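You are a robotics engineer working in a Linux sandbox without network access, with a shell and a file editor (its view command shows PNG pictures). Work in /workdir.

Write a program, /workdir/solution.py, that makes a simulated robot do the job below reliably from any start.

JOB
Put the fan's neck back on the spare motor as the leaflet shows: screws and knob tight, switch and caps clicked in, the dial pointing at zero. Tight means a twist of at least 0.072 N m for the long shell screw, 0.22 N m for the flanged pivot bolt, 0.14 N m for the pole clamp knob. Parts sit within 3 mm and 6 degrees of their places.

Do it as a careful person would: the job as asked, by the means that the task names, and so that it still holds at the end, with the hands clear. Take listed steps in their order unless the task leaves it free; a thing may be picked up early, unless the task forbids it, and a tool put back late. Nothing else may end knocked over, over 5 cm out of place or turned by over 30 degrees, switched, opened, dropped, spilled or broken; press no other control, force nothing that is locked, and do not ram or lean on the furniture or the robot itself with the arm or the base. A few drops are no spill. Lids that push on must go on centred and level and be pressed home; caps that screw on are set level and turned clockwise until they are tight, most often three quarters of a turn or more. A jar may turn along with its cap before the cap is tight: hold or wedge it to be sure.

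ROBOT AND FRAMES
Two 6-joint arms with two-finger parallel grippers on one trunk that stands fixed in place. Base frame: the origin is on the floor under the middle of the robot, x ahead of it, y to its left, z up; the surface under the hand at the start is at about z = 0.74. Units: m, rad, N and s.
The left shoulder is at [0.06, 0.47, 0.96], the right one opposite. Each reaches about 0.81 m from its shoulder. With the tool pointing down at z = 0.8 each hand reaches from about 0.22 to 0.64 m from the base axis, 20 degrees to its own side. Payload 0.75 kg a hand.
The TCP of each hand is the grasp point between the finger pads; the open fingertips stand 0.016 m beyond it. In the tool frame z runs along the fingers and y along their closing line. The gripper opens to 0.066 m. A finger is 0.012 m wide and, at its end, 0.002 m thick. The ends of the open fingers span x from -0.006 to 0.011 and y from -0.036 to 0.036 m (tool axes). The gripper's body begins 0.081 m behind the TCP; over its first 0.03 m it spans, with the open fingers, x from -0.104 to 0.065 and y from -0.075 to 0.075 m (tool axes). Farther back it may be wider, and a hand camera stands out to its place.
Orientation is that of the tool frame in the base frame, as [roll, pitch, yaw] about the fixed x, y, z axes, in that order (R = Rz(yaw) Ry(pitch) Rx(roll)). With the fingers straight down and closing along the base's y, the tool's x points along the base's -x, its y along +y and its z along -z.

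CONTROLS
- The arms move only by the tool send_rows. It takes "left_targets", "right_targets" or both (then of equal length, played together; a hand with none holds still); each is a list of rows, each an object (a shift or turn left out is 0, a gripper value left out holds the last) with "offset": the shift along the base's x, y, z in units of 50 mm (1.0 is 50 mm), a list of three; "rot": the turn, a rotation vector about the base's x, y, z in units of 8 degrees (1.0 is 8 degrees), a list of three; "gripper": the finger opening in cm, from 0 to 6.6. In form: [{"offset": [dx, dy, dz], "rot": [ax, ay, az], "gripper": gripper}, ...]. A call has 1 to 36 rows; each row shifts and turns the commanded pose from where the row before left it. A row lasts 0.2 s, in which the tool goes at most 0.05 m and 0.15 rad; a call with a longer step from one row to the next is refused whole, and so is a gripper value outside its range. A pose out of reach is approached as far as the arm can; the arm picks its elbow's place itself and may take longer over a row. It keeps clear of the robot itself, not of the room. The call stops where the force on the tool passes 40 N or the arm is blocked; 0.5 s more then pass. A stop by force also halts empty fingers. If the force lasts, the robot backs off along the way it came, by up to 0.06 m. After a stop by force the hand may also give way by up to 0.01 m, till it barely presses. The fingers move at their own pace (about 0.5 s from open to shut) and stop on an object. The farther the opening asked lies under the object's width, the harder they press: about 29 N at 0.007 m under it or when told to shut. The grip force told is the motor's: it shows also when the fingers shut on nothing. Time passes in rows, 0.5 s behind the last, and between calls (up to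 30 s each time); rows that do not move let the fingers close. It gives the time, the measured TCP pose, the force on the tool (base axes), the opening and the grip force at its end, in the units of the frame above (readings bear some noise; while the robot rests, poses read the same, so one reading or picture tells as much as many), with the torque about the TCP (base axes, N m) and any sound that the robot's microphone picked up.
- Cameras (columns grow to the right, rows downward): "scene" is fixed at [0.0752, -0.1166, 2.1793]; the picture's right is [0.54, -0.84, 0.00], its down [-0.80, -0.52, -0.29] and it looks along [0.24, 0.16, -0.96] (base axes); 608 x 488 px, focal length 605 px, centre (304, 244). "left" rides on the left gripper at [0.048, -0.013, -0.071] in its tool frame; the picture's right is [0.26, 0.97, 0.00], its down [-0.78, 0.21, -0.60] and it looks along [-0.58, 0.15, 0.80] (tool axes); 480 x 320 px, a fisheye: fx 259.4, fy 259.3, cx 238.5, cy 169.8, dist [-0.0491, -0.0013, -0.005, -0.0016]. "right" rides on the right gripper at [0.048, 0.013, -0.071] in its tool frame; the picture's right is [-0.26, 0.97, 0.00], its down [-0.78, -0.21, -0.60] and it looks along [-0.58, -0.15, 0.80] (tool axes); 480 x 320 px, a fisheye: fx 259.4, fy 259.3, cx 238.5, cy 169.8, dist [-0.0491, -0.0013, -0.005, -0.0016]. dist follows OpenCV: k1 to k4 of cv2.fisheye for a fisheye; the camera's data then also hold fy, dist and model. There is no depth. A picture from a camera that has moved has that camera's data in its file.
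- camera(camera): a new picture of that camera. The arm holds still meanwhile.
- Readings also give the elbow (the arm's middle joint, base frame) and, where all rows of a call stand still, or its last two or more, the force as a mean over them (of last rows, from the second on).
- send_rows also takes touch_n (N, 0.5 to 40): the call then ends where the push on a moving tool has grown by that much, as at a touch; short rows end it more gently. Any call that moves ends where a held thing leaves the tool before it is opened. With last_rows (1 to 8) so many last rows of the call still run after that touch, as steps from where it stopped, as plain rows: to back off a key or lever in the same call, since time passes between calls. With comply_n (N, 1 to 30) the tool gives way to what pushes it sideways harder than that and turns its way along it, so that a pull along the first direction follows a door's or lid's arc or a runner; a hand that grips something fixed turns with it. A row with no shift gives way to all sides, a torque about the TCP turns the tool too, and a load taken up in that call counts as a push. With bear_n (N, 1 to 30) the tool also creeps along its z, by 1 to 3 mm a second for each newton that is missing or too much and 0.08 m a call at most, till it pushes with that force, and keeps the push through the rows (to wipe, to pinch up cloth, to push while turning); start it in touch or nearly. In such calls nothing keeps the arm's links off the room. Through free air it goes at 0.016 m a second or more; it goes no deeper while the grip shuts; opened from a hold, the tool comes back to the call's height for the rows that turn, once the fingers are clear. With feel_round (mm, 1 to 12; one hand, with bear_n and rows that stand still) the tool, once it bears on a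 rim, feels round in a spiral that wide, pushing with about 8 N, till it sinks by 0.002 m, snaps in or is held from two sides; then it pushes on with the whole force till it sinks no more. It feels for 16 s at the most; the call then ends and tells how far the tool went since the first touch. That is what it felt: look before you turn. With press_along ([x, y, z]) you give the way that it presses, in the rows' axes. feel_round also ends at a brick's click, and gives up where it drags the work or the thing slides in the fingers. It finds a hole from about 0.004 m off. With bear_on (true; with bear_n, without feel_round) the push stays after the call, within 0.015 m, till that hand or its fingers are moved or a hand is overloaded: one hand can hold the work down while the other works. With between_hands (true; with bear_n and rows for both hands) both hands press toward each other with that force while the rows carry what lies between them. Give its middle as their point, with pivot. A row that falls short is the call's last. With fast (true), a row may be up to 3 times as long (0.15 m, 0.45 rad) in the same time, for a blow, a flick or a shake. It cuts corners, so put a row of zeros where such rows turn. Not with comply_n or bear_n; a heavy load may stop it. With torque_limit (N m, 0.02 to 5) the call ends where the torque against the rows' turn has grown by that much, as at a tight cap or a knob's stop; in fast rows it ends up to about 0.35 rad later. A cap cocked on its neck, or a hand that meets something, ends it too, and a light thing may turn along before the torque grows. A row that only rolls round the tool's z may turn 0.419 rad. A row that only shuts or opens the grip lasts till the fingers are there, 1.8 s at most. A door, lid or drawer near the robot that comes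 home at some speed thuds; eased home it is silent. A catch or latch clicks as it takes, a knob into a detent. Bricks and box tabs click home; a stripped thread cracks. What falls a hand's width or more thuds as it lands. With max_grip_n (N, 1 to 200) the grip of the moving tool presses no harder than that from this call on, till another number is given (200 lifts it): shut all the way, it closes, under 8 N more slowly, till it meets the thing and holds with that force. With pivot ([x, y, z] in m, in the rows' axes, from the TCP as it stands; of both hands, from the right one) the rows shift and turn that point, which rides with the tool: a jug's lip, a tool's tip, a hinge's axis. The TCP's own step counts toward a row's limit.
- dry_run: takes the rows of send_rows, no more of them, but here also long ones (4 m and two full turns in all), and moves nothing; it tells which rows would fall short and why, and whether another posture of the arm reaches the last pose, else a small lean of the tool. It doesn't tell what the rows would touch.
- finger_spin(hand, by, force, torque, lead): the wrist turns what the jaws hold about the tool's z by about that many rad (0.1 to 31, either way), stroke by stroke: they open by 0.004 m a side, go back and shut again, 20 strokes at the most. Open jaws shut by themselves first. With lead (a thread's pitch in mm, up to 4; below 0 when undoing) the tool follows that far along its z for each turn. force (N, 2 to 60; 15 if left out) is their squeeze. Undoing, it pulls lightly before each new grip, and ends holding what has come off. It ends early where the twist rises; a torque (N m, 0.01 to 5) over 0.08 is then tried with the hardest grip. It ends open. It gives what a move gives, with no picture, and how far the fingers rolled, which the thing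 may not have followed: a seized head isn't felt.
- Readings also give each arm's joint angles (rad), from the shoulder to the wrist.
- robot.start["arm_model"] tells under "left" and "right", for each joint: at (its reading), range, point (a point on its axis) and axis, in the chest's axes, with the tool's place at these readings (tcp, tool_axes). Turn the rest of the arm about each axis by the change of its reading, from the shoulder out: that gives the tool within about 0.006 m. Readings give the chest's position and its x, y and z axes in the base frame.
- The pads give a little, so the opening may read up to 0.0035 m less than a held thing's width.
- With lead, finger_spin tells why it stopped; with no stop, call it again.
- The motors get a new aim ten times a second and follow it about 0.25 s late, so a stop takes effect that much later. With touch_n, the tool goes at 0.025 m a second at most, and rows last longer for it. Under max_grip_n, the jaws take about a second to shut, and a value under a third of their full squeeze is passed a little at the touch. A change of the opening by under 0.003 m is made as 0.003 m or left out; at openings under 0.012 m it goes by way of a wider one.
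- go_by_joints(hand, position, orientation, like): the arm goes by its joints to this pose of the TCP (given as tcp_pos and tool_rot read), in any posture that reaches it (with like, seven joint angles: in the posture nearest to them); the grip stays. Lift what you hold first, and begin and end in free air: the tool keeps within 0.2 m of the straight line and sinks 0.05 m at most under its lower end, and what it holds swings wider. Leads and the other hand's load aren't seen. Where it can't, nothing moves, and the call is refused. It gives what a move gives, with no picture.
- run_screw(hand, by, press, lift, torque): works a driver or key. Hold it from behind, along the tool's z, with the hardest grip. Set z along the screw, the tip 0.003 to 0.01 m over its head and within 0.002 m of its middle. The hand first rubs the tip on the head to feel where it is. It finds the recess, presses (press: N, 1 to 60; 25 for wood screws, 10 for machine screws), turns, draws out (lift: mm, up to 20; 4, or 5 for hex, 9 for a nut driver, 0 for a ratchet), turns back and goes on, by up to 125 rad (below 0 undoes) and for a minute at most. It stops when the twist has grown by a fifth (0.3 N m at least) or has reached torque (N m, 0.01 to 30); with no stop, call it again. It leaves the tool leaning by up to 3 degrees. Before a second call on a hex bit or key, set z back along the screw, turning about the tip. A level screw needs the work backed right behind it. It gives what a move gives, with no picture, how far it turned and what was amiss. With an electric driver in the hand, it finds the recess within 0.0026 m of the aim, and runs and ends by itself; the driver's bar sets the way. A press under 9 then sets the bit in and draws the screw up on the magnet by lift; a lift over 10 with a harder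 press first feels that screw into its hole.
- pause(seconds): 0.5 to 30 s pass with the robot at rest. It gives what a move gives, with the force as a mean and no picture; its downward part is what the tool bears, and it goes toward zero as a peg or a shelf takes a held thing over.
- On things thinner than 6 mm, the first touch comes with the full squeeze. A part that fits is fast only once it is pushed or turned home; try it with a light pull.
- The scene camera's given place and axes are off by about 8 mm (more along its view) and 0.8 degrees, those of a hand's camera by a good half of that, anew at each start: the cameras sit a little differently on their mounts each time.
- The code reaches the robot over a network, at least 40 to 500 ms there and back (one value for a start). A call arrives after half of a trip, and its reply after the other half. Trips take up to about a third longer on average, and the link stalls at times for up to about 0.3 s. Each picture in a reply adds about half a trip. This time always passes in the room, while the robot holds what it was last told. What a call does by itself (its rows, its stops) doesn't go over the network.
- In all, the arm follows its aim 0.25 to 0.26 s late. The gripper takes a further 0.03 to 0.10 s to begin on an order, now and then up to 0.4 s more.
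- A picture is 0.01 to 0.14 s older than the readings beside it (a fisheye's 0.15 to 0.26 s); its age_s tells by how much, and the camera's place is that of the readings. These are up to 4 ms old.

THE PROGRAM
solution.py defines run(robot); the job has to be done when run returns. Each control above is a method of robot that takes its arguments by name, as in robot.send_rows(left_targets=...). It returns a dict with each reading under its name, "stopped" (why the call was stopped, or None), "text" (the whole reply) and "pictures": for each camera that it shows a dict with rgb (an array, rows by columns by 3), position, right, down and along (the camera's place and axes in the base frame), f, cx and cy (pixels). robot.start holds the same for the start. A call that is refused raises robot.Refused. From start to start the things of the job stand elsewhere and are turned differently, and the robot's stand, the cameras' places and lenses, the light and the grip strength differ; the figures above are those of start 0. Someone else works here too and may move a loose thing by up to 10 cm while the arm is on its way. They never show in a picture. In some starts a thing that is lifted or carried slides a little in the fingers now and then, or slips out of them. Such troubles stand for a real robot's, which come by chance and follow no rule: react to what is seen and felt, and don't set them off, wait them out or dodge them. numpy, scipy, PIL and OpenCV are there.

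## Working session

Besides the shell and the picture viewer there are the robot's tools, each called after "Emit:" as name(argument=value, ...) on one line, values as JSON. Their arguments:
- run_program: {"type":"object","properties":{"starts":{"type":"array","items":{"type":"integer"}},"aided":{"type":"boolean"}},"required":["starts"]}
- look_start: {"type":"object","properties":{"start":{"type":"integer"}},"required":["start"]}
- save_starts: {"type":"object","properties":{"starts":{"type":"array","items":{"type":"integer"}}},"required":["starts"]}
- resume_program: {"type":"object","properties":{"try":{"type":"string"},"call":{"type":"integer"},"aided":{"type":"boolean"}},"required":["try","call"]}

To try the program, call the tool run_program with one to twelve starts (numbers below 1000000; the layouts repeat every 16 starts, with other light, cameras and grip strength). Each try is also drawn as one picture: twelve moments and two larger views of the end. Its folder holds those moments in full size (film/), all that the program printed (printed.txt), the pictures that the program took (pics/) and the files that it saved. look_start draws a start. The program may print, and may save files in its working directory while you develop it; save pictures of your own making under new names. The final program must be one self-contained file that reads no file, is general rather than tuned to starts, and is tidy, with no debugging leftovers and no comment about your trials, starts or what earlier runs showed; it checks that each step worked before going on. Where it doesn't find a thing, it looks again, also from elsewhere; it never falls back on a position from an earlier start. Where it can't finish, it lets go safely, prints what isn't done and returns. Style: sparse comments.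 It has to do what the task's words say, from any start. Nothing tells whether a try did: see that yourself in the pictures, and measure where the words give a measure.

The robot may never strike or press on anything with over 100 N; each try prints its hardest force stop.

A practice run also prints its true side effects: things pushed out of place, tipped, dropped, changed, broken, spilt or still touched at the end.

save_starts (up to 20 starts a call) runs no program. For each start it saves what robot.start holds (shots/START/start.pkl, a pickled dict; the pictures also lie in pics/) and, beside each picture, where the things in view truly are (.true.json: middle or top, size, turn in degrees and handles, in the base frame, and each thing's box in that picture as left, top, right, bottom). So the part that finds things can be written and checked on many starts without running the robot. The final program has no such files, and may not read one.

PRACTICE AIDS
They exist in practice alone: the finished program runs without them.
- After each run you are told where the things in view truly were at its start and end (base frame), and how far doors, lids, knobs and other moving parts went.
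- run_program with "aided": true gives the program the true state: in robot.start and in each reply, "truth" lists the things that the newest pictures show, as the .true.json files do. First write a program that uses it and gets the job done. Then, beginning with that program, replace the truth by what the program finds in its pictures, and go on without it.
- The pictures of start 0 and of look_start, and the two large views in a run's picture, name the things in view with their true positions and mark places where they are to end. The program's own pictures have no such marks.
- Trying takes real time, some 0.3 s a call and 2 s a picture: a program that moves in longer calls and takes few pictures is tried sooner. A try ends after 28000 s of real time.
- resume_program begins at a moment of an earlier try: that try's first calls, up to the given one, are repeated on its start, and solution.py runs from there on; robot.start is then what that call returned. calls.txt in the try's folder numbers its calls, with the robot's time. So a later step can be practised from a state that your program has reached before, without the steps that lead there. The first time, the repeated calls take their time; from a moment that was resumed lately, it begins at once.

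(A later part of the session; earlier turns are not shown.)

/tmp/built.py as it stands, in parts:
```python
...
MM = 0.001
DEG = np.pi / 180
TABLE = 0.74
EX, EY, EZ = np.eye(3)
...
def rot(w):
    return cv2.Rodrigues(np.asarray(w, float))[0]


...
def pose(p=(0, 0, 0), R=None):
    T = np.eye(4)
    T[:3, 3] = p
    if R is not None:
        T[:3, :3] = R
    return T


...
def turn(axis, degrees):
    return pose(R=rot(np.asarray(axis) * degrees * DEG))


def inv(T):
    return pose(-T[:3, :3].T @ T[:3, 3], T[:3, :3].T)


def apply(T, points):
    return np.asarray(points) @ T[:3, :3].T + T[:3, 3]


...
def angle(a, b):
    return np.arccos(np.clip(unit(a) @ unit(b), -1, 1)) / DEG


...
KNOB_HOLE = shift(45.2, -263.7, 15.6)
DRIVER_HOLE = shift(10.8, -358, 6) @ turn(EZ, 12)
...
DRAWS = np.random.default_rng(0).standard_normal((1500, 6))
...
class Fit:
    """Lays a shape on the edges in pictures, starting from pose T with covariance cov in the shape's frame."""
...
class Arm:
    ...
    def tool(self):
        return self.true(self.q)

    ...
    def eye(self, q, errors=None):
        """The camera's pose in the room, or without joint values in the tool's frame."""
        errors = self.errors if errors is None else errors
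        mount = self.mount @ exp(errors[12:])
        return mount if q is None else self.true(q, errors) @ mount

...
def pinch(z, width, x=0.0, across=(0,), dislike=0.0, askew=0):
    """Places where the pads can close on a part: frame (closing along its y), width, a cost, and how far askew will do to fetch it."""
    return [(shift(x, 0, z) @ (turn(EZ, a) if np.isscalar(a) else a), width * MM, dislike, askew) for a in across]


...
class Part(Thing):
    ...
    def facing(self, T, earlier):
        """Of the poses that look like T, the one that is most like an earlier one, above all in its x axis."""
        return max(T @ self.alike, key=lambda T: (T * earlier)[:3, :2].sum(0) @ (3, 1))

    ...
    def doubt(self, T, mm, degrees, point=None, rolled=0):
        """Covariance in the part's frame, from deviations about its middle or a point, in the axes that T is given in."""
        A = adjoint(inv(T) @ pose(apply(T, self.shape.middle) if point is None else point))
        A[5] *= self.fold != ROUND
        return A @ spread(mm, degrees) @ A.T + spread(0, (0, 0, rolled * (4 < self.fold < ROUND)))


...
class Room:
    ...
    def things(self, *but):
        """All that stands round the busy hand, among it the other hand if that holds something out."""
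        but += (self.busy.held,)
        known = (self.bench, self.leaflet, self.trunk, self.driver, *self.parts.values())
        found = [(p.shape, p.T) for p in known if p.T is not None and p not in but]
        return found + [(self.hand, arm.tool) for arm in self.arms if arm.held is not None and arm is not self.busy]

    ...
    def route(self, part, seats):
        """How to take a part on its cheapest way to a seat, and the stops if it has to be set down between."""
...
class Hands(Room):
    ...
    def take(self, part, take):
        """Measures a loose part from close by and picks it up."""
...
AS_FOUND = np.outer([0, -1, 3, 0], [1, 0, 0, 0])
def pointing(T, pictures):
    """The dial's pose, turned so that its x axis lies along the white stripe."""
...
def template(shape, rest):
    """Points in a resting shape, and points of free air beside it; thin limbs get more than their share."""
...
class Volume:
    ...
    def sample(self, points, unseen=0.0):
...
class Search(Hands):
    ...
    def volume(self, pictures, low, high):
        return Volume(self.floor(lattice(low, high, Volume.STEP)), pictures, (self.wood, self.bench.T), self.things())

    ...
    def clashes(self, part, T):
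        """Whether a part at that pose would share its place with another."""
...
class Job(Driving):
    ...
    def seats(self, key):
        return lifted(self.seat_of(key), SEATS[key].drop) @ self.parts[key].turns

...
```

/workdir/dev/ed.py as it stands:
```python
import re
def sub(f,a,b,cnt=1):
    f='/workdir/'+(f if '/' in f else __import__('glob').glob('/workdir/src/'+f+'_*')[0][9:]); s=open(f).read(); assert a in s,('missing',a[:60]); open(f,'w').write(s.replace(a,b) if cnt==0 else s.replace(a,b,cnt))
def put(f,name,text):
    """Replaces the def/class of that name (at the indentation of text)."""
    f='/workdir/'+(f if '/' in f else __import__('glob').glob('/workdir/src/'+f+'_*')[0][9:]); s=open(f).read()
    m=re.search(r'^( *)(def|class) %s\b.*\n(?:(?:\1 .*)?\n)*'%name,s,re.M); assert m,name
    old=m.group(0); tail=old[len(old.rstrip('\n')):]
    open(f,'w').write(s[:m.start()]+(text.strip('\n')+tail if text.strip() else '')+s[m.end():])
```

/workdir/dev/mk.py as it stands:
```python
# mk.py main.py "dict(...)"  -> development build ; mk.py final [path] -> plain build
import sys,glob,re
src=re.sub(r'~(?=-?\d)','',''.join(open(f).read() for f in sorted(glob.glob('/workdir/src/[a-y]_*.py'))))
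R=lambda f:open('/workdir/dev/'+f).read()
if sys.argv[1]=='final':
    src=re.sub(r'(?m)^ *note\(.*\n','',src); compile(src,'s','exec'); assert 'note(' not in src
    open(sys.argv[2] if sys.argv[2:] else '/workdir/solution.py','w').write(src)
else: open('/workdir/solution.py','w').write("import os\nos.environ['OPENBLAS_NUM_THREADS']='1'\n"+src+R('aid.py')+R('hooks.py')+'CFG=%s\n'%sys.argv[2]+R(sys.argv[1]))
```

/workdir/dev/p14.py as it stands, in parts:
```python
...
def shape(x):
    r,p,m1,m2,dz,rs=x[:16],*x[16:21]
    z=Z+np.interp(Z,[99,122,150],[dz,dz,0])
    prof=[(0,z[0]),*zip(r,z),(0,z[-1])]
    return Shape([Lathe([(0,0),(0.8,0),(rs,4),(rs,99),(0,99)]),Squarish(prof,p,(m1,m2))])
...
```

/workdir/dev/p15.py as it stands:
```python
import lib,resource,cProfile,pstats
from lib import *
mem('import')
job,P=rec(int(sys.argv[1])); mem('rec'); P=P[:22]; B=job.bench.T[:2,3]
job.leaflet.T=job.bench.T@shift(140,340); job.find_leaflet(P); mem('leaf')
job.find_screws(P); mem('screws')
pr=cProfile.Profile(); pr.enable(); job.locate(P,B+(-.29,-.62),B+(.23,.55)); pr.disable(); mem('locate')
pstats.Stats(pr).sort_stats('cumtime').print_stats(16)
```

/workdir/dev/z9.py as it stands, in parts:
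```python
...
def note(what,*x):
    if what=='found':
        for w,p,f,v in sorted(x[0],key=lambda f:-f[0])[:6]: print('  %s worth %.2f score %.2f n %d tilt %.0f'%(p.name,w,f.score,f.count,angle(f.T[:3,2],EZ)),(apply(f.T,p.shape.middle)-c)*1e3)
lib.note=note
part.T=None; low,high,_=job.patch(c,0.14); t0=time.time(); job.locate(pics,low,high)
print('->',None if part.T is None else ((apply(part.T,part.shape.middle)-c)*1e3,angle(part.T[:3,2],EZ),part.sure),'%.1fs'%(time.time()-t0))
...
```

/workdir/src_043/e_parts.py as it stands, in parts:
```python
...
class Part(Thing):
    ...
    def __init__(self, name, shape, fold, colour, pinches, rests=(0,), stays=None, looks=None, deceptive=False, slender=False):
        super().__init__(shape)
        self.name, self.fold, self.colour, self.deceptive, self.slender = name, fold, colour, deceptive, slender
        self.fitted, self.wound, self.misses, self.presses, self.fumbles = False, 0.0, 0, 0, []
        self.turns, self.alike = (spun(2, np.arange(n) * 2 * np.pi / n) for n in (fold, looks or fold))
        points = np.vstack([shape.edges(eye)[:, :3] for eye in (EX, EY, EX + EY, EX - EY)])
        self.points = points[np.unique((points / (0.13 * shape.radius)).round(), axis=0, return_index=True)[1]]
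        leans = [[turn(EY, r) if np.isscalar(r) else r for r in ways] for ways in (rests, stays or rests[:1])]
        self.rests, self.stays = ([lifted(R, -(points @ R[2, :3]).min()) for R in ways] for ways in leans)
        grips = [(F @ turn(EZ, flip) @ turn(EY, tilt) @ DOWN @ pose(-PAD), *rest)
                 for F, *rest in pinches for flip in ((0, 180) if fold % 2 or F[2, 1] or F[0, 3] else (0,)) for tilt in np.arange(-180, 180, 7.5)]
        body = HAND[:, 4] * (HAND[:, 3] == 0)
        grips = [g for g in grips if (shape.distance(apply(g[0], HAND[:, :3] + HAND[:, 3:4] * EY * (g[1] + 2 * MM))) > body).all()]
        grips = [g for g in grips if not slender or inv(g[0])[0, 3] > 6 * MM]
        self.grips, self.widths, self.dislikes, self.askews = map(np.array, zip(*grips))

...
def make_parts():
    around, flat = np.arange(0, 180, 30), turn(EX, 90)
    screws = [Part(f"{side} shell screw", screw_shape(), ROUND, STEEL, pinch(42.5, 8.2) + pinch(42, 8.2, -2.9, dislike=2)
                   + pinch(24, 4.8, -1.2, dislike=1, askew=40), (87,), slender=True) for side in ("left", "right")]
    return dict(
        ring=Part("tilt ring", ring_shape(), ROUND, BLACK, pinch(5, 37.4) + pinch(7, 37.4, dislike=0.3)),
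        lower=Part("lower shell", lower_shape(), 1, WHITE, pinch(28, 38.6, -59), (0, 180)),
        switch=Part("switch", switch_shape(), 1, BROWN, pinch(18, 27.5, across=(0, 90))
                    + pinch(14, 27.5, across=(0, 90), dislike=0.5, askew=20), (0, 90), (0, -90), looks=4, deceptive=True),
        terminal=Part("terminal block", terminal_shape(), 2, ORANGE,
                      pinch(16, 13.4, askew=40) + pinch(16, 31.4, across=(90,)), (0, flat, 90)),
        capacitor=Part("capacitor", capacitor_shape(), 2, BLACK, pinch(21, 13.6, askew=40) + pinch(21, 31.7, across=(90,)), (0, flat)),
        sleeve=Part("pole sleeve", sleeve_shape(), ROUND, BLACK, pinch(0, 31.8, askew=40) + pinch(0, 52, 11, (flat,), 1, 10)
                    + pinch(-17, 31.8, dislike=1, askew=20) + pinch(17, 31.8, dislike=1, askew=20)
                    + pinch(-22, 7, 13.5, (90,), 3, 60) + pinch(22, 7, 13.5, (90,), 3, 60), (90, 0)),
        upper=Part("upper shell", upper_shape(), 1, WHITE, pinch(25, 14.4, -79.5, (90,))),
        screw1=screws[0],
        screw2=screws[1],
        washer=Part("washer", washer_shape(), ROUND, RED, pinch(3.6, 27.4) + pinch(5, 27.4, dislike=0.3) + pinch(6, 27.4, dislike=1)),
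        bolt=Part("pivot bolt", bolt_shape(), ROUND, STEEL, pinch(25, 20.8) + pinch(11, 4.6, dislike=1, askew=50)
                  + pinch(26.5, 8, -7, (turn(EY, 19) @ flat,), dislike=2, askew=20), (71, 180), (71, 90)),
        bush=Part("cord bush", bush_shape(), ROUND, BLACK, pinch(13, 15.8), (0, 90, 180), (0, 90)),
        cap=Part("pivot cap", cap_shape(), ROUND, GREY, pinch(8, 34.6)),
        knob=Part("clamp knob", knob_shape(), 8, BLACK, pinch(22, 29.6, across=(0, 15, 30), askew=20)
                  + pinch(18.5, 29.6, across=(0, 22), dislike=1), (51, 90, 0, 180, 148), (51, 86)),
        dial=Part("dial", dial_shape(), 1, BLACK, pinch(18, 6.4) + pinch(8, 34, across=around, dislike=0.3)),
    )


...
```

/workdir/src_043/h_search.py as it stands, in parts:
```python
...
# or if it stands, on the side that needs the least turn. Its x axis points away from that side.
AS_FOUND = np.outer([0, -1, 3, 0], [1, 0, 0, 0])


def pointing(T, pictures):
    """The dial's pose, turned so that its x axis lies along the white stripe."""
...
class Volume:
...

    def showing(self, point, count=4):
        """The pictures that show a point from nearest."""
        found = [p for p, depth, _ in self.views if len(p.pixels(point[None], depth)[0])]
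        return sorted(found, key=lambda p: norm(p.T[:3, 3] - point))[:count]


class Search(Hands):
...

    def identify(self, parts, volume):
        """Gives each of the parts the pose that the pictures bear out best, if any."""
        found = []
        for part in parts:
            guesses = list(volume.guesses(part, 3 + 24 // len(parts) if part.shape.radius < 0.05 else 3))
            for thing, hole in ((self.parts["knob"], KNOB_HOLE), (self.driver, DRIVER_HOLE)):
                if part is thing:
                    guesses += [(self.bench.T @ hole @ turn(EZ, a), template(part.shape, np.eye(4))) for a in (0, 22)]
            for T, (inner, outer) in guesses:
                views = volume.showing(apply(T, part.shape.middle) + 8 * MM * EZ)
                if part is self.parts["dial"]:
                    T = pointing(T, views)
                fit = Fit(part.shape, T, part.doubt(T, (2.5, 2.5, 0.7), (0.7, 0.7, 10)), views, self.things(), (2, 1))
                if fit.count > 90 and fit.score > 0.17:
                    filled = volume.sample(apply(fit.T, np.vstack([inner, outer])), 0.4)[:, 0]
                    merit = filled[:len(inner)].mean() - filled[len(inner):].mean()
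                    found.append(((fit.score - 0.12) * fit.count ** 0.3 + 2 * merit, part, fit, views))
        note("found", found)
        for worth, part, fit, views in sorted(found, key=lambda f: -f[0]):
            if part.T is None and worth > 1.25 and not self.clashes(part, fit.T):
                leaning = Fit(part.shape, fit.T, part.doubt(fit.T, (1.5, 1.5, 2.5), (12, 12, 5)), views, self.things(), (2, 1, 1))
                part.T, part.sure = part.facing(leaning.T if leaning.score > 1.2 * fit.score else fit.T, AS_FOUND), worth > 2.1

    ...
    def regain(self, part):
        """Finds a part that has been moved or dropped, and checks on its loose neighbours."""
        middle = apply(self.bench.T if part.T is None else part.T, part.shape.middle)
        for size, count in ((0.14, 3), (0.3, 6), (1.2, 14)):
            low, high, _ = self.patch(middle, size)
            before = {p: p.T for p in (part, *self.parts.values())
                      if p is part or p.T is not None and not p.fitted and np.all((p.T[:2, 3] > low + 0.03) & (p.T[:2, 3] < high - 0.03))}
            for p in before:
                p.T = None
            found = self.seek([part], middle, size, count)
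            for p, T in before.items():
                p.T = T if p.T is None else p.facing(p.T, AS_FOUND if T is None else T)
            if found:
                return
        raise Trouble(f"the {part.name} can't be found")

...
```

```bash
cd /workdir/dev; export OMP_NUM_THREADS=1 OPENBLAS_NUM_THREADS=1; cat > /tmp/e1.py <<'E'
from ed import *
sub('h','''    def showing(self, point, count=4):''','''    def propped(self, part, guesses):
        """The likeliest poses near the best of some guesses in which a part lies askew, propped on something."""
        def cells(poses, points):
            return ((points @ poses[:, :3, :3].transpose(0, 2, 1) + poses[:, None, :3, 3] - corner) / self.STEP).transpose(2, 0, 1)

        def merits(poses, points):
            inside, outside = (ndimage.map_coordinates(self.voxels[..., 0], cells(poses, p), order=0).mean(1) for p in points)
            return inside - outside

        corner = np.r_[self.ground[0, 0, :2], TABLE + self.STEP / 2]
        floor, skews = (self.ground[..., 2] - corner[2]) / self.STEP, [pose(d[:3] * part.shape.radius / 4, rot(d[3:] * 22 * DEG)) for d in DRAWS]
        for T, points in sorted(guesses, key=lambda guess: -merits(guess[0][None], guess[1])[0])[:12]:
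            middle = pose(apply(T, part.shape.middle))
            poses = middle @ skews @ inv(middle) @ T
            x, y, z = cells(poses, part.points)
            poses[:, 2, 3] += (ndimage.map_coordinates(floor, [x, y], order=0) - z).max(1) * self.STEP
            yield from ((T, points) for T in poses[merits(poses, points).argsort()[:-40:-5]])

    def showing(self, point, count=4):''')
put('h','identify','''
    def weigh(self, part, guesses, volume, askew=False):
        """Fits a part from each of the guesses, and tells what the passable fits are worth."""
        mm, degrees, blurs = (2.5, 7, (3, 2, 1)) if askew else ((2.5, 2.5, 0.7), (0.7, 0.7, 10), (2, 1))
        for T, (inner, outer) in guesses:
            views = volume.showing(apply(T, part.shape.middle) + 8 * MM * EZ)
            if part is self.parts["dial"]:
                T = pointing(T, views)
            fit = Fit(part.shape, T, part.doubt(T, mm, degrees), views, self.things(), blurs)
            if fit.count > 90 and fit.score > 0.17:
                filled = volume.sample(apply(fit.T, np.vstack([inner, outer])), 0.4)[:, 0]
                merit = filled[:len(inner)].mean() - filled[len(inner):].mean()
                yield (fit.score - 0.12) * fit.count ** 0.3 + 2 * merit - askew, part, fit, views

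    def identify(self, parts, volume):
        """Gives each of the parts the pose that the pictures bear out best, if any."""
        found = []
        for part in parts:
            guesses = list(volume.guesses(part, 3 + 24 // len(parts) if part.shape.radius < 0.05 else 3))
            for thing, hole in ((self.parts["knob"], KNOB_HOLE), (self.driver, DRIVER_HOLE)):
                if part is thing:
                    guesses += [(self.bench.T @ hole @ turn(EZ, a), template(part.shape, np.eye(4))) for a in (0, 22)]
            fits = list(self.weigh(part, guesses, volume))
            if part.strayed and all(worth < SURE for worth, *_ in fits):
                fits += self.weigh(part, volume.propped(part, guesses), volume, askew=True)
            found += fits
        note("found", found)
        for worth, part, fit, views in sorted(found, key=lambda f: -f[0]):
            if part.T is None and worth > LIKELY and not self.clashes(part, fit.T):
                leaning = Fit(part.shape, fit.T, part.doubt(fit.T, (1.5, 1.5, 2.5), (12, 12, 5)), views, self.things(), (2, 1, 1))
                part.T, part.sure = part.facing(leaning.T if leaning.score > 1.2 * fit.score else fit.T, AS_FOUND), worth > SURE
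''')
sub('h','''AS_FOUND = np.outer([0, -1, 3, 0], [1, 0, 0, 0])
''','''AS_FOUND = np.outer([0, -1, 3, 0], [1, 0, 0, 0])
# What a fit has to be worth.
LIKELY, SURE = 1.25, 2.1
''')
sub('h','''        middle = apply(self.bench.T if part.T is None else part.T, part.shape.middle)
        for size''','''        middle, part.strayed = apply(self.bench.T if part.T is None else part.T, part.shape.middle), True
        for size''')
sub('e','''self.fitted, self.wound, self.misses, self.presses, self.fumbles = False, 0.0, 0, 0, []''','''self.fitted, self.strayed, self.wound, self.misses, self.presses, self.fumbles = False, False, 0.0, 0, 0, []''')
sub('e','''pinch(8, 34, across=around, dislike=0.3)''','''pinch(8, 34, across=around, dislike=4)''')
E
PYTHONPATH=.:$PYTHONPATH python /tmp/e1.py; sed -i 's/^part.T=None; low/part.strayed=True; part.T=None; low/' z9.py; cat >> z9.py <<'E'
if part.T is not None:
    job.busy=job.arms[0]; t0=time.time(); take,stops=job.route(part,job.seats(key)); print('route',take.cost,take.arm and take.arm.side,bool(stops),take.arm and (angle(take.tool[:3,2],-EZ),take.tool[2,1]/DEG,take.opening),time.time()-t0)
E
python z9.py 043_start206 terminal switch 238 275; W=170 ./L 043_start206 "STEP switch" "STEP terminal" | cut -c1-170 | tail -40
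```

```text
9 pics; truth [0.476, 0.07, 0.756] 116 138.0 in bench [-34. -60.  16.]
  switch worth 2.53 score 0.45 n 949 tilt 117 [ 1.29  0.26 -0.53]
  switch worth 2.44 score 0.45 n 933 tilt 116 [ 1.06  0.11 -0.34]
  switch worth 1.16 score 0.31 n 851 tilt 63 [27.73 14.55 14.97]
  switch worth 1.14 score 0.31 n 949 tilt 56 [ 4.03 16.75 16.77]
  switch worth 1.07 score 0.28 n 962 tilt 45 [14.07 -4.45 19.05]
  switch worth 1.00 score 0.29 n 855 tilt 124 [24.53 -2.03 -2.54]
-> (array([ 1.29,  0.26, -0.53]), np.float64(117.10464583447461), np.True_) 5.4s
route 3.536763935984178 right True (np.float64(37.350837409609596), np.float64(16.319554864072643), np.float64(0.04013719125834624)) 6.225856304168701
179 314s STEP switch real 377 cpu 49
179 314s route switch 1.74 left via tilt 25 slope -9 w 28 open 37
183 326s refine switch n 210 score 0.46 moved -0.4,0.8,-0.2 0.1,0.1,-1.8 est-true -0.3,0.6,0.7 tilt 90/90 yaw -97/-173.0
184 328s gripped -0.1,-0.8,0.5 rot -0.2,0.1,0.2 F 2.4,-3.9,4.9 w 34.9 z 50.8
185 329s gripped -0.4,-0.4,0.6 rot -0.2,0.1,0.3 F -0.1,0.2,3.5 w 34.9 z 45.9
192 335s gripped -0.4,-0.7,-1.6 rot -0.2,0.1,-0.0 F 7.4,-9.1,-2.0 w 34.9 z 38.8
194 336s gripped -0.4,-0.0,-0.2 rot 0.0,0.1,-0.3 F -6.5,10.7,-1.6 w 34.9 z 35.3
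203 344s gripped -1.9,0.8,-3.3 rot 0.1,0.4,0.1 F -1.7,2.3,2.2 w 27.5 z 22.3
204 347s TEXT stopped in row 7 (left hand): the held thing left the tool; the commanded pose is now the measured one
205 347s TROUBLE the left arm was stopped
222 388s rack 0.17 63
229 403s route switch 3.06 right via tilt 35 slope 16 w 28 open 35
232 414s refine switch n 269 score 0.29 moved -0.0,0.4,0.0 0.2,0.4,-0.4 est-true 0.7,0.3,-1.0 tilt 107/107 yaw -90/136.0
237 421s TROUBLE something is in the hand's way
251 453s rack 0.44 140
296 562s rack 0.39 126
296 562s rack 0.51 119
371 726s rack 0.34 180
371 726s rack 0.33 135
420 853s TROUBLE the switch can't be found
434 881s rack 0.48 125
486 1011s rack 0.39 135
486 1011s rack 0.41 152
560 1165s rack 0.51 156
560 1165s rack 0.53 138
602 1281s TROUBLE the switch can't be found
617 1317s rack 0.40 128
670 1438s rack 0.32 113
670 1438s rack 0.34 146
745 1605s rack 0.27 157
745 1605s rack 0.37 85
786 1710s TROUBLE the switch can't be found
786 1710s FAILED switch the switch can't be found
789 1716s RESULT switch est-true -37.9,60.2,70.3 tilt 0/116 yaw -90/138.0
789 1716s STEP terminal real 1487 cpu 310
```

```bash
cd /workdir/dev; export OMP_NUM_THREADS=1 OPENBLAS_NUM_THREADS=1; python z9.py 043_start206 terminal switch 205 229; cat t8.py; for r in ../runs/04[0-3]_start*; do n=$(basename $r); echo -n "$n L$(( ${n##*start} % 16 )): "; grep "route dial" $r/log.txt | cut -d' ' -f5- | tr '\n' '|'; echo; done
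```

```text
5 pics; truth [0.47, 0.064, 0.756] 107 136.0 in bench [-40. -66.  16.]
  switch worth 2.15 score 0.36 n 803 tilt 107 [-0.39  0.84  0.14]
  switch worth 2.15 score 0.37 n 852 tilt 104 [-1.09  0.21  0.73]
  switch worth 2.13 score 0.37 n 822 tilt 107 [ 0.67 -0.37 -0.36]
  switch worth 2.10 score 0.36 n 817 tilt 107 [ 0.68 -0.34 -0.37]
  switch worth 2.06 score 0.36 n 810 tilt 108 [ 0.73 -0.18 -0.52]
  switch worth 2.06 score 0.36 n 804 tilt 108 [ 0.77  0.16 -0.96]
-> (array([-0.39,  0.84,  0.14]), np.float64(106.58006198153647), np.True_) 4.6s
route 3.3774965790075213 right True (np.float64(35.020728995790826), np.float64(17.890478351821336), np.float64(0.03509826430762583)) 6.695852279663086
# t8.py run:state:key ... : route in a recorded state
from lib import *
for a in sys.argv[1:]:
    run,st,key=a.split(':'); room,P=world(run,st); p=room.parts[key]
    for a_ in room.arms: a_.held=None
    for i in range(3):
        t0=time.time(); t,stops=room.route(p,lifted(room.seat_of(key),SEATS[key].drop)@p.turns)
        if not np.isfinite(t.cost): print(a,'inf'); continue
        q=t.arm.joints(t.tool[None])
        print(a,'%.1f'%t.cost,t.arm.side,'via' if stops else 'direct','tilt %.0f az %.0f slope %.0f w %.0f open %.0f bite %.1f spare %.1f q4 %.2f q5 %.1f'%(angle(t.tool[:3,2],-EZ),heading(t.tool[:3,2]),t.tool[2,1]/DEG,p.widths[t.grip]*1e3,t.opening*1e3,p.bite(t.tool[None],p.widths[[t.grip]])[0]*1e3,room.clearance(t.arm,q,t.opening,room.things(p))[0]*1e3,q[0,4],q[0,5]),(apply(t.tool,PAD)-apply(p.T,p.shape.middle))*1e3,'%.1fs'%(time.time()-t0))
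040_start160 L0: 0.64 left direct tilt 22 slope 0 w 6 open 13|
040_start161 L1: 0.03 right via tilt 0 slope 0 w 6 open 13|0.04 left direct tilt 0 slope 0 w 6 open 13|
040_start162 L2: 0.10 right via tilt 8 slope 0 w 6 open 13|0.05 left direct tilt 0 slope 0 w 6 open 13|
040_start163 L3: 0.30 left direct tilt 7 slope -0 w 6 open 13|
040_start164 L4: 0.01 left direct tilt 0 slope 0 w 6 open 13|
040_start166 L6: 0.08 left direct tilt 0 slope -0 w 6 open 13|
040_start167 L7: 0.19 right via tilt 0 slope -0 w 6 open 13|0.00 left direct tilt 0 slope 0 w 6 open 13|
040_start168 L8: 0.22 right via tilt 8 slope 0 w 34 open 41|0.04 left direct tilt 0 slope -0 w 6 open 13|
040_start169 L9: 0.01 left direct tilt 1 slope 0 w 6 open 13|
040_start172 L12: 
040_start173 L13: 0.53 right direct tilt 23 slope -0 w 6 open 13|
040_start213 L5: 
041_start170 L10: 0.02 right via tilt 0 slope 0 w 6 open 13|0.04 left direct tilt 0 slope 0 w 6 open 13|
041_start171 L11: 0.15 left direct tilt 8 slope 1 w 6 open 13|0.02 left direct tilt 0 slope 0 w 6 open 13|
041_start174 L14: 0.03 right via tilt 0 slope -0 w 6 open 13|0.01 left direct tilt 0 slope 0 w 6 open 13|
041_start175 L15: 0.06 right via tilt 7 slope 0 w 6 open 13|0.08 left direct tilt 0 slope -0 w 6 open 13|
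041_start176 L0: 0.67 left direct tilt 22 slope 0 w 6 open 13|
041_start177 L1: 
041_start178 L2: 
041_start179 L3: 
041_start180 L4: 
041_start188 L12: 0.00 right via tilt 0 slope -0 w 6 open 13|0.01 left direct tilt 0 slope 0 w 6 open 13|0.26 left direct tilt 8 slope 0 w 34 open 41|
041_start189 L13: 0.54 right direct tilt 23 slope 0 w 6 open 13|
041_start229 L5: 0.16 right via tilt 0 slope 0 w 34 open 41|0.00 left direct tilt 0 slope 0 w 6 open 13|
042_start183 L7: 0.19 right via tilt 1 slope -0 w 6 open 13|0.00 left direct tilt 0 slope -0 w 6 open 13|
042_start184 L8: 0.22 right via tilt 8 slope 0 w 34 open 41|0.04 left direct tilt 0 slope -0 w 6 open 13|
042_start185 L9: 0.02 left direct tilt 1 slope 1 w 6 open 13|
042_start186 L10: 0.02 right via tilt 1 slope -1 w 6 open 13|0.04 left direct tilt 0 slope 0 w 6 open 13|
042_start187 L11: 0.14 left direct tilt 7 slope 0 w 6 open 13|
042_start190 L14: 0.03 right via tilt 1 slope -0 w 6 open 13|0.01 left direct tilt 0 slope -0 w 6 open 13|0.02 left direct tilt 0 slope -0 w 6 open 13|0.05 left direct tilt 1 slope -1 w 6 open 13|0.05 left direct tilt 1 slope -1 w 6 open 13|0.05 left direct tilt 1 slope -1 w 6 open 13|0.02 left direct tilt 0 slope -0 w 6 open 13|0.04 left direct tilt 1 slope -1 w 6 open 13|0.05 left direct tilt 1 slope -1 w 6 open 13|0.05 left direct tilt 1 slope -1 w 6 open 13|0.03 left direct tilt 1 slope -0 w 6 open 13|0.04 left direct tilt 1 slope -1 w 6 open 13|
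042_start191 L15: 0.10 right via tilt 0 slope 0 w 6 open 13|0.07 left direct tilt 7 slope 0 w 6 open 13|
042_start192 L0: 0.67 left direct tilt 22 slope 0 w 6 open 13|
042_start194 L2: 0.10 right via tilt 8 slope 1 w 6 open 13|0.05 left direct tilt 0 slope 0 w 6 open 13|
042_start195 L3: 
042_start204 L12: 0.71 left direct tilt 23 slope 1 w 34 open 41|
042_start220 L12: 
043_start193 L1: 0.03 right via tilt 1 slope -0 w 6 open 13|0.04 left direct tilt 0 slope 0 w 6 open 13|
043_start198 L6: 0.07 left direct tilt 0 slope -0 w 6 open 13|
043_start199 L7: 0.18 right via tilt 0 slope -0 w 6 open 13|0.00 left direct tilt 0 slope -0 w 6 open 13|
043_start202 L10: 0.03 right via tilt 1 slope 1 w 6 open 13|0.05 left direct tilt 0 slope -0 w 6 open 13|
043_start205 L13: 0.55 right direct tilt 23 slope 0 w 6 open 13|
043_start206 L14: 0.02 right via tilt 0 slope 0 w 6 open 13|0.01 left direct tilt 0 slope -0 w 6 open 13|0.02 left direct tilt 1 slope -0 w 6 open 13|0.02 left direct tilt 1 slope -0 w 6 open 13|0.03 left direct tilt 1 slope -1 w 6 open 13|
043_start211 L3: 0.30 left direct tilt 7 slope -1 w 6 open 13|
043_start222 L14: 0.02 right via tilt 0 slope -0 w 6 open 13|0.01 left direct tilt 0 slope -0 w 6 open 13|
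043_start227 L3: 0.30 left direct tilt 7 slope -0 w 6 open 13|
043_start236 L12: 0.71 left direct tilt 23 slope 0 w 34 open 41|
043_start245 L5: 0.16 right via tilt 0 slope 0 w 34 open 41|0.00 left direct tilt 0 slope 0 w 6 open 13|
043_start252 L12: 0.70 left direct tilt 23 slope 0 w 34 open 41|
```

```bash
cd /workdir/dev; export OMP_NUM_THREADS=1 OPENBLAS_NUM_THREADS=1; python t8.py 043_start236:dial:dial 043_start252:dial:dial 043_start245:dial:dial 043_start205:dial:dial 040_start168:dial:dial 2>&1 | awk 'NR%3==1'; timeout 500 python smoke.py 2>&1 | tail -5; python mk.py final /tmp/final.py; python unused.py /tmp/final.py; awk 'length>150' /tmp/final.py | wc -l
```

```text
043_start236:dial:dial 0.0 right via tilt 0 az 10 slope -0 w 6 open 13 bite 7.0 spare 10.0 q4 1.13 q5 -0.3 [-0.03 -0.    6.55] 2.7s
043_start252:dial:dial 0.0 right via tilt 0 az 28 slope -0 w 6 open 13 bite 7.0 spare 10.0 q4 1.13 q5 -0.3 [-0.04 -0.02  6.55] 2.5s
043_start245:dial:dial 0.3 right via tilt 15 az -79 slope -0 w 6 open 13 bite 7.0 spare 6.5 q4 1.05 q5 -1.0 [-0.02 -0.02  6.55] 2.4s
043_start205:dial:dial 0.5 right direct tilt 23 az -144 slope 0 w 6 open 13 bite 7.0 spare 7.9 q4 1.60 q5 -0.2 [ 0.04 -0.03  6.55] 0.1s
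040_start168:dial:dial 0.7 right via tilt 15 az 172 slope -0 w 6 open 13 bite 7.0 spare 6.4 q4 1.49 q5 -2.6 [-0.01 -0.04  6.55] 2.3s
True 25
False 21
Trouble the pivot bolt doesn't get tight 509
None 27
Trouble the clamp knob doesn't get tight 365
local edges {'eye'}
unused __add__
attrs set()
never passed visible apart
never passed settle tries
never passed trim within
never passed showing count
never passed viewpoints count
never passed move_aside obstacles
2586 lines; longest 148
0
```

```bash
cd /workdir/dev; export OMP_NUM_THREADS=1 OPENBLAS_NUM_THREADS=1; cat p15.py; cat replay.py | head -30; free -m; cat /sys/fs/cgroup/memory.max 2>/dev/null; ps aux --sort=-rss | head -5 | cut -c1-200
```

```text
import lib,resource,cProfile,pstats
from lib import *
mem('import')
job,P=rec(int(sys.argv[1])); mem('rec'); P=P[:22]; B=job.bench.T[:2,3]
job.leaflet.T=job.bench.T@shift(140,340); job.find_leaflet(P); mem('leaf')
job.find_screws(P); mem('screws')
pr=cProfile.Profile(); pr.enable(); job.locate(P,B+(-.29,-.62),B+(.23,.55)); pr.disable(); mem('locate')
pstats.Stats(pr).sort_stats('cumtime').print_stats(16)
# replay.py RUN_startS : reruns the run's own program on its recorded replies; dumps the state at each check_grasp/seated/route to /workdir/cases/RUN.pkl
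import sys,os,pickle,copy,numpy as np
run=sys.argv[1]; d='/workdir/runs/'+run; os.makedirs('/tmp/rp/'+run,exist_ok=True); os.makedirs('/workdir/cases',exist_ok=True); os.chdir('/tmp/rp/'+run)
f=open(d+'/calls.pkl','rb')
class R:
    class Refused(Exception): pass
    def __init__(s): s.start=pickle.load(f)[3]; s.nx=pickle.load(f); s.warned=0
    def __getattr__(s,name):
        def call(**k):
            if s.nx is None: raise SystemExit('end')
            n,nm,kk,r=s.nx
            if nm!=name or nm=='go_by_joints' and np.abs(np.array(kk['position'])-k['position']).max()>.003:
                s.warned+=1; print('differs',n,name,nm)
                if s.warned>8: raise SystemExit('diverged')
                raise s.Refused('x')
            try: s.nx=pickle.load(f)
            except Exception: s.nx=None
            return r
        return call
G={'__name__':'sol'}; exec(compile(open(d+'/solution.py').read(),'sol','exec'),G); C=[]
G['crop']=lambda *a,**k:None; G['CFG']['limit']=1e9
def state(J):
    S=G['SPY']; return copy.deepcopy(dict(n=S.n,truth=S.truth,bench=J.bench.T,driver=J.driver.T,leaflet=J.leaflet.T,parts={k:(p.T,p.sure,p.fitted) for k,p in J.parts.items()},arms=[{k:getattr(a,k) for k in('errors','doubt','grasp','q','width','aim','way','lag')} for a in J.arms],held=[[k for k,p in dict(J.parts,driver=J.driver).items() if p is a.held] for a in J.arms]))
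def wrap(name):
    old=getattr(G['Job'],name)
    def new(J,*a,**k):
        c=state(J); c['what']=name; c['side']=getattr(a[0],'side',None); c['args']=[x for x in a if isinstance(x,(np.ndarray,str))]; c['name']=getattr(a[0],'name',None); C.append(c)
        r=old(J,*a,**k); c['after']=getattr(a[0],'grasp',None); c['result']=r if isinstance(r,(bool,np.bool_)) else None; return r
    setattr(G['Job'],name,new)
for n in('check_grasp','seated','route','refine'): wrap(n)
               total        used        free      shared  buff/cache   available
Mem:            3984         387        2964          13         909        3597
Swap:              0           0           0
USER       PID %CPU %MEM    VSZ   RSS TTY      STAT START   TIME COMMAND
root         1  0.8  0.3  66212 13976 ?        S<Ll 14:27   3:27 /process_api --firecracker-init --addr 0.0.0.0:2024 --max-ws-buffer-size 32768 --block-local-connections --log-vsock-port 5002 --contro
agent     3341  0.0  0.1   5888  4880 ?        Ss   14:31   0:00 bash /dev/fd/3
agent     9201  0.0  0.1   7112  4180 ?        R    21:31   0:00 ps aux --sort=-rss
```

```bash
cd /workdir/dev; python mk.py final; cmp /tmp/final.py ../solution.py && echo built; rm -rf ../src_044; cp -r ../src ../src_044; df -h /workdir | tail -1; du -sh ../runs
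```

```text
built
/dev/vda        252G   13G   70G  15% /
11G	../runs
```

Emit:
run_program(starts=[300,301,302,303,304,305,306])

```text
start 300: the program ran to its end; ended at 2384 s after 1718 calls; force stops 1, the hardest at 40 N; side effects: none; picture: runs/044_start300/film.png
truly, at the start (base frame, m): toothed tilt ring middle [0.296, -0.024, 0.744], turned 44.0 degrees; lower neck shell middle [0.416, 0.333, 0.757], turned -118.0 degrees; black capacitor middle [0.49, -0.031, 0.755], turned -98.0 degrees; orange terminal block middle [0.303, 0.2, 0.752], turned 54.0 degrees; black pole sleeve middle [0.628, 0.032, 0.756], turned -171.0 degrees; upper neck shell middle [0.361, 0.579, 0.758], turned -83.0 degrees; red fibre washer middle [0.38, -0.013, 0.742], turned -93.0 degrees; rotary speed switch middle [0.498, 0.118, 0.754], turned 153.0 degrees; flanged pivot bolt middle [0.321, 0.035, 0.749], turned -100.0 degrees; grey pivot cap middle [0.442, -0.158, 0.747], turned -41.0 degrees; pointer dial middle [0.404, -0.072, 0.751], turned -119.0 degrees; rubber cord bush middle [0.403, -0.266, 0.749], turned -106.0 degrees; pole clamp knob middle [0.638, -0.11, 0.753], turned -64.0 degrees; yellow cross screwdriver middle [0.519, -0.175, 0.848], turned 83.0 degrees
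truly, at the end (base frame, m): toothed tilt ring middle [0.509, 0.18, 0.802], turned 104.0 degrees; lower neck shell middle [0.429, 0.181, 0.803], turned -90.0 degrees; upper neck shell middle [0.408, 0.181, 0.834], turned -90.0 degrees; long shell screw middle [0.438, 0.216, 0.827], turned -125.0 degrees; grey pivot cap middle [0.51, 0.18, 0.823], turned 35.0 degrees; pointer dial middle [0.438, 0.181, 0.858], turned -90.0 degrees; rubber cord bush middle [0.466, 0.181, 0.856], turned -46.0 degrees; pole clamp knob middle [0.357, 0.181, 0.85], turned 0.0 degrees; new propeller middle [0.368, -0.566, 0.757], turned -40.0 degrees; black guard pin middle [0.391, -0.76, 0.876], turned -90.0 degrees; yellow cross screwdriver middle [0.519, -0.176, 0.848], turned 79.0 degrees; leaflet middle [0.656, 0.563, 0.873], turned -88.0 degrees; cracked propeller middle [0.458, -0.879, 0.874], turned -70.0 degrees
The neck is on the motor.

start 301: the program ran to its end; ended at 2256 s after 1556 calls; force stops 0; side effects: none; picture: runs/044_start301/film.png
truly, at the start (base frame, m): toothed tilt ring middle [0.695, -0.307, 0.744], turned -5.0 degrees; lower neck shell middle [0.494, 0.167, 0.757], turned -82.0 degrees; black capacitor middle [0.384, -0.395, 0.755], turned 152.0 degrees; orange terminal block middle [0.328, 0.12, 0.752], turned 139.0 degrees; black pole sleeve middle [0.663, -0.205, 0.756], turned -48.0 degrees; upper neck shell middle [0.404, 0.382, 0.758], turned 144.0 degrees; red fibre washer middle [0.334, -0.329, 0.742], turned -103.0 degrees; rotary speed switch middle [0.484, -0.085, 0.754], turned -2.0 degrees; flanged pivot bolt middle [0.66, -0.267, 0.747], turned -81.0 degrees; grey pivot cap middle [0.385, -0.244, 0.747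], turned 70.0 degrees; pointer dial middle [0.5, -0.264, 0.751], turned 38.0 degrees; rubber cord bush middle [0.521, -0.136, 0.749], turned 126.0 degrees; pole clamp knob middle [0.482, -0.19, 0.753], turned 154.0 degrees; yellow cross screwdriver middle [0.519, -0.325, 0.848], turned 83.0 degrees
truly, at the end (base frame, m): toothed tilt ring middle [0.51, 0.03, 0.802], turned -28.0 degrees; lower neck shell middle [0.429, 0.031, 0.803], turned -91.0 degrees; upper neck shell middle [0.409, 0.031, 0.834], turned -91.0 degrees; rotary speed switch middle [0.438, 0.031, 0.827], turned -91.0 degrees; long shell screw middle [0.438, 0.066, 0.827], turned -46.0 degrees; long shell screw middle [0.437, -0.004, 0.827], turned -101.0 degrees; grey pivot cap middle [0.51, 0.03, 0.823], turned -21.0 degrees; pointer dial middle [0.438, 0.031, 0.858], turned -89.0 degrees; rubber cord bush middle [0.467, 0.03, 0.856], turned 171.0 degrees; pole clamp knob middle [0.358, 0.032, 0.85], turned 164.0 degrees; yellow cross screwdriver middle [0.519, -0.325, 0.848], turned 73.0 degrees; new propeller middle [0.368, -0.716, 0.757], turned -40.0 degrees
The neck is on the motor.

start 302: the program ran to its end; ended at 2551 s after 1724 calls; force stops 0; side effects: none; picture: runs/044_start302/film.png
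truly, at the start (base frame, m): toothed tilt ring middle [0.347, -0.323, 0.744], turned 141.0 degrees; lower neck shell middle [0.423, 0.301, 0.757], turned 161.0 degrees; black capacitor middle [0.568, 0.009, 0.755], turned 92.0 degrees; orange terminal block middle [0.289, 0.163, 0.752], turned 127.0 degrees; black pole sleeve middle [0.448, -0.385, 0.756], turned 113.0 degrees; upper neck shell middle [0.472, 0.559, 0.758], turned -120.0 degrees; red fibre washer middle [0.443, -0.14, 0.742], turned -83.0 degrees; rotary speed switch middle [0.473, 0.048, 0.754], turned -173.0 degrees; flanged pivot bolt middle [0.405, -0.259, 0.747], turned -166.0 degrees; grey pivot cap middle [0.268, -0.076, 0.747], turned -19.0 degrees; pointer dial middle [0.424, -0.085, 0.751], turned -84.0 degrees; rubber cord bush middle [0.519, 0.004, 0.749], turned 130.0 degrees; pole clamp knob middle [0.65, -0.16, 0.753], turned 57.0 degrees; yellow cross screwdriver middle [0.519, -0.225, 0.848], turned 83.0 degrees
truly, at the end (base frame, m): toothed tilt ring middle [0.51, 0.129, 0.802], turned -115.0 degrees; lower neck shell middle [0.429, 0.13, 0.803], turned -90.0 degrees; upper neck shell middle [0.408, 0.13, 0.834], turned -91.0 degrees; rotary speed switch middle [0.437, 0.13, 0.827], turned -89.0 degrees; long shell screw middle [0.437, 0.165, 0.827], turned -25.0 degrees; long shell screw middle [0.437, 0.095, 0.827], turned 9.0 degrees; grey pivot cap middle [0.513, 0.13, 0.826], turned 60.0 degrees; pointer dial middle [0.424, -0.085, 0.751], turned -84.0 degrees; rubber cord bush middle [0.466, 0.129, 0.856], turned 147.0 degrees; pole clamp knob middle [0.65, -0.16, 0.753], turned 57.0 degrees; new propeller middle [0.368, -0.616, 0.757], turned -40.0 degrees; yellow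 cross screwdriver middle [0.52, -0.223, 0.848], turned 94.0 degrees
Stopped: the pivot cap sits in its place but doesn't click. Not done: pivot cap, clamp knob, dial.

start 303: the program ran to its end; ended at 1816 s after 1312 calls; force stops 0; side effects: none; picture: runs/044_start303/film.png
truly, at the start (base frame, m): toothed tilt ring middle [0.386, -0.28, 0.744], turned -112.0 degrees; lower neck shell middle [0.445, 0.368, 0.757], turned -53.0 degrees; black capacitor middle [0.381, 0.058, 0.755], turned 163.0 degrees; orange terminal block middle [0.383, -0.027, 0.752], turned 95.0 degrees; black pole sleeve middle [0.26, 0.284, 0.756], turned -175.0 degrees; upper neck shell middle [0.329, 0.558, 0.758], turned 104.0 degrees; red fibre washer middle [0.307, -0.085, 0.742], turned -62.0 degrees; rotary speed switch middle [0.451, 0.046, 0.754], turned -146.0 degrees; long shell screw middle [0.505, 0.008, 0.766], turned -90.0 degrees; long shell screw middle [0.505, -0.02, 0.766], turned -90.0 degrees; flanged pivot bolt middle [0.542, -0.093, 0.747], turned 16.0 degrees; grey pivot cap middle [0.367, -0.108, 0.747], turned 79.0 degrees; pointer dial middle [0.428, -0.107, 0.751], turned -122.0 degrees; rubber cord bush middle [0.29, 0.116, 0.749], turned -1.0 degrees; pole clamp knob middle [0.531, -0.16, 0.753], turned 46.0 degrees; yellow cross screwdriver middle [0.469, -0.175, 0.848], turned 83.0 degrees
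truly, at the end (base frame, m): toothed tilt ring middle [0.459, 0.181, 0.802], turned -53.0 degrees; lower neck shell middle [0.379, 0.181, 0.803], turned -91.0 degrees; upper neck shell middle [0.358, 0.181, 0.834], turned -91.0 degrees; long shell screw middle [0.388, 0.216, 0.827], turned -108.0 degrees; grey pivot cap middle [0.46, 0.18, 0.823], turned 124.0 degrees; pointer dial middle [0.388, 0.181, 0.858], turned -91.0 degrees; rubber cord bush middle [0.417, 0.181, 0.856], turned 18.0 degrees; pole clamp knob middle [0.308, 0.182, 0.85], turned 0.0 degrees; new propeller middle [0.318, -0.566, 0.757], turned -40.0 degrees; black guard pin middle [0.341, -0.76, 0.876], turned -90.0 degrees; yellow cross screwdriver middle [0.469, -0.176, 0.848], turned 86.0 degrees; cracked propeller middle [0.408, -0.879, 0.874], turned -70.0 degrees; small rear guard middle [0.415, -0.87, 0.855], turned -90.0 degrees; small guard nut middle [0.405, -0.87, 0.842], turned -90.0 degrees
The neck is on the motor.

start 304: the program ran to its end; ended at 2476 s after 1666 calls; force stops 0; side effects: none; picture: runs/044_start304/film.png
truly, at the start (base frame, m): toothed tilt ring middle [0.457, -0.153, 0.744], turned -11.0 degrees; lower neck shell middle [0.422, 0.265, 0.757], turned -178.0 degrees; black capacitor middle [0.443, -0.033, 0.755], turned 148.0 degrees; orange terminal block middle [0.651, -0.177, 0.752], turned 129.0 degrees; black pole sleeve middle [0.282, 0.139, 0.756], turned 0.0 degrees; upper neck shell middle [0.369, 0.482, 0.758], turned 23.0 degrees; red fibre washer middle [0.305, -0.096, 0.742], turned -71.0 degrees; rotary speed switch middle [0.507, 0.049, 0.754], turned -71.0 degrees; long shell screw middle [0.555, -0.042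, 0.766], turned -90.0 degrees; long shell screw middle [0.555, -0.07, 0.766], turned -90.0 degrees; flanged pivot bolt middle [0.441, 0.069, 0.747], turned 49.0 degrees; grey pivot cap middle [0.361, -0.179, 0.747], turned -90.0 degrees; pointer dial middle [0.364, -0.094, 0.751], turned -29.0 degrees; rubber cord bush middle [0.26, -0.222, 0.749], turned -77.0 degrees; pole clamp knob middle [0.555, -0.134, 0.769], turned -90.0 degrees; yellow cross screwdriver middle [0.519, -0.225, 0.848], turned 83.0 degrees
truly, at the end (base frame, m): toothed tilt ring middle [0.51, 0.13, 0.802], turned 92.0 degrees; lower neck shell middle [0.429, 0.13, 0.803], turned -90.0 degrees; upper neck shell middle [0.409, 0.13, 0.834], turned -90.0 degrees; rotary speed switch middle [0.438, 0.13, 0.827], turned -91.0 degrees; long shell screw middle [0.438, 0.165, 0.827], turned -127.0 degrees; grey pivot cap middle [0.51, 0.13, 0.823], turned -15.0 degrees; pointer dial middle [0.438, 0.13, 0.858], turned -90.0 degrees; rubber cord bush middle [0.467, 0.129, 0.856], turned -27.0 degrees; pole clamp knob middle [0.358, 0.13, 0.85], turned -1.0 degrees; new propeller middle [0.368, -0.616, 0.757], turned -40.0 degrees; yellow cross screwdriver middle [0.519, -0.226, 0.848], turned 75.0 degrees; leaflet middle [0.703, 0.499, 0.873], turned -81.0 degrees
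The neck is on the motor.

start 305: the program ran to its end; ended at 2090 s after 1473 calls; force stops 0; side effects: none; picture: runs/044_start305/film.png
truly, at the start (base frame, m): toothed tilt ring middle [0.448, -0.105, 0.744], turned -165.0 degrees; lower neck shell middle [0.401, 0.296, 0.757], turned -85.0 degrees; black capacitor middle [0.558, 0.041, 0.755], turned 132.0 degrees; orange terminal block middle [0.471, 0.212, 0.752], turned 23.0 degrees; black pole sleeve middle [0.307, 0.102, 0.756], turned -17.0 degrees; upper neck shell middle [0.347, 0.461, 0.758], turned 145.0 degrees; red fibre washer middle [0.292, -0.098, 0.742], turned -89.0 degrees; rotary speed switch middle [0.479, -0.04, 0.771], turned -48.0 degrees; long shell screw middle [0.555, -0.042, 0.766], turned -90.0 degrees; long shell screw middle [0.555, -0.07, 0.766], turned -90.0 degrees; flanged pivot bolt middle [0.35, -0.188, 0.747], turned -29.0 degrees; grey pivot cap middle [0.451, -0.181, 0.747], turned 91.0 degrees; pointer dial middle [0.366, -0.121, 0.751], turned -176.0 degrees; rubber cord bush middle [0.457, 0.024, 0.749], turned -122.0 degrees; pole clamp knob middle [0.592, -0.212, 0.753], turned -6.0 degrees; yellow cross screwdriver middle [0.519, -0.225, 0.848], turned 83.0 degrees
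truly, at the end (base frame, m): toothed tilt ring middle [0.511, 0.13, 0.802], turned -75.0 degrees; lower neck shell middle [0.429, 0.131, 0.803], turned -91.0 degrees; black pole sleeve middle [0.363, 0.132, 0.816], turned 89.0 degrees; upper neck shell middle [0.409, 0.131, 0.834], turned -91.0 degrees; long shell screw middle [0.439, 0.166, 0.827], turned -136.0 degrees; grey pivot cap middle [0.51, 0.13, 0.823], turned 167.0 degrees; pointer dial middle [0.438, 0.131, 0.858], turned -91.0 degrees; rubber cord bush middle [0.467, 0.13, 0.856], turned -130.0 degrees; pole clamp knob middle [0.358, 0.132, 0.85], turned -106.0 degrees; new propeller middle [0.368, -0.616, 0.757], turned -40.0 degrees; yellow cross screwdriver middle [0.519, -0.226, 0.848], turned 79.0 degrees; black guard pin middle [0.391, -0.81, 0.876], turned -90.0 degrees; leaflet middle [0.663, 0.468, 0.873], turned -89.0 degrees
The neck is on the motor.

start 306: the program ran to its end; ended at 100 s after 40 calls; force stops 0; side effects: none; picture: runs/044_start306/film.png
truly, at the start (base frame, m): toothed tilt ring middle [0.543, 0.132, 0.744], turned -62.0 degrees; lower neck shell middle [0.484, 0.416, 0.757], turned -75.0 degrees; black capacitor middle [0.344, -0.026, 0.755], turned -145.0 degrees; orange terminal block middle [0.395, -0.008, 0.752], turned 124.0 degrees; black pole sleeve middle [0.338, 0.413, 0.756], turned 9.0 degrees; upper neck shell middle [0.416, 0.599, 0.758], turned 66.0 degrees; red fibre washer middle [0.347, 0.028, 0.742], turned -106.0 degrees; rotary speed switch middle [0.462, 0.123, 0.754], turned -151.0 degrees; long shell screw middle [0.555, 0.058, 0.766], turned -90.0 degrees; flanged pivot bolt middle [0.506, 0.143, 0.747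], turned 95.0 degrees; grey pivot cap middle [0.447, -0.218, 0.747], turned -52.0 degrees; pointer dial middle [0.474, -0.053, 0.751], turned -175.0 degrees; rubber cord bush middle [0.27, 0.154, 0.749], turned -150.0 degrees; pole clamp knob middle [0.604, -0.101, 0.753], turned -80.0 degrees; yellow cross screwdriver middle [0.519, -0.125, 0.848], turned 83.0 degrees
truly, at the end (base frame, m): toothed tilt ring middle [0.543, 0.132, 0.744], turned -62.0 degrees; lower neck shell middle [0.484, 0.416, 0.757], turned -75.0 degrees; black capacitor middle [0.344, -0.026, 0.755], turned -145.0 degrees; orange terminal block middle [0.395, -0.008, 0.752], turned 124.0 degrees; black pole sleeve middle [0.338, 0.413, 0.756], turned 9.0 degrees; upper neck shell middle [0.416, 0.599, 0.758], turned 66.0 degrees; red fibre washer middle [0.347, 0.028, 0.742], turned -106.0 degrees; rotary speed switch middle [0.462, 0.123, 0.754], turned -151.0 degrees; long shell screw middle [0.555, 0.058, 0.766], turned -90.0 degrees; long shell screw middle [0.555, 0.03, 0.766], turned -90.0 degrees; flanged pivot bolt middle [0.506, 0.143, 0.747], turned 95.0 degrees; grey pivot cap middle [0.447, -0.218, 0.747], turned -52.0 degrees; pointer dial middle [0.474, -0.053, 0.751], turned -175.0 degrees; rubber cord bush middle [0.27, 0.154, 0.749], turned -150.0 degrees; pole clamp knob middle [0.604, -0.101, 0.753], turned -80.0 degrees; new propeller middle [0.368, -0.516, 0.757], turned -40.0 degrees
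Stopped: the cradle with the motor can't be found. Not done: tilt ring, lower shell, switch, terminal block, capacitor, pole sleeve, upper shell, left shell screw, right shell screw, washer, pivot bolt, cord bush, pivot cap, clamp knob, dial.
```

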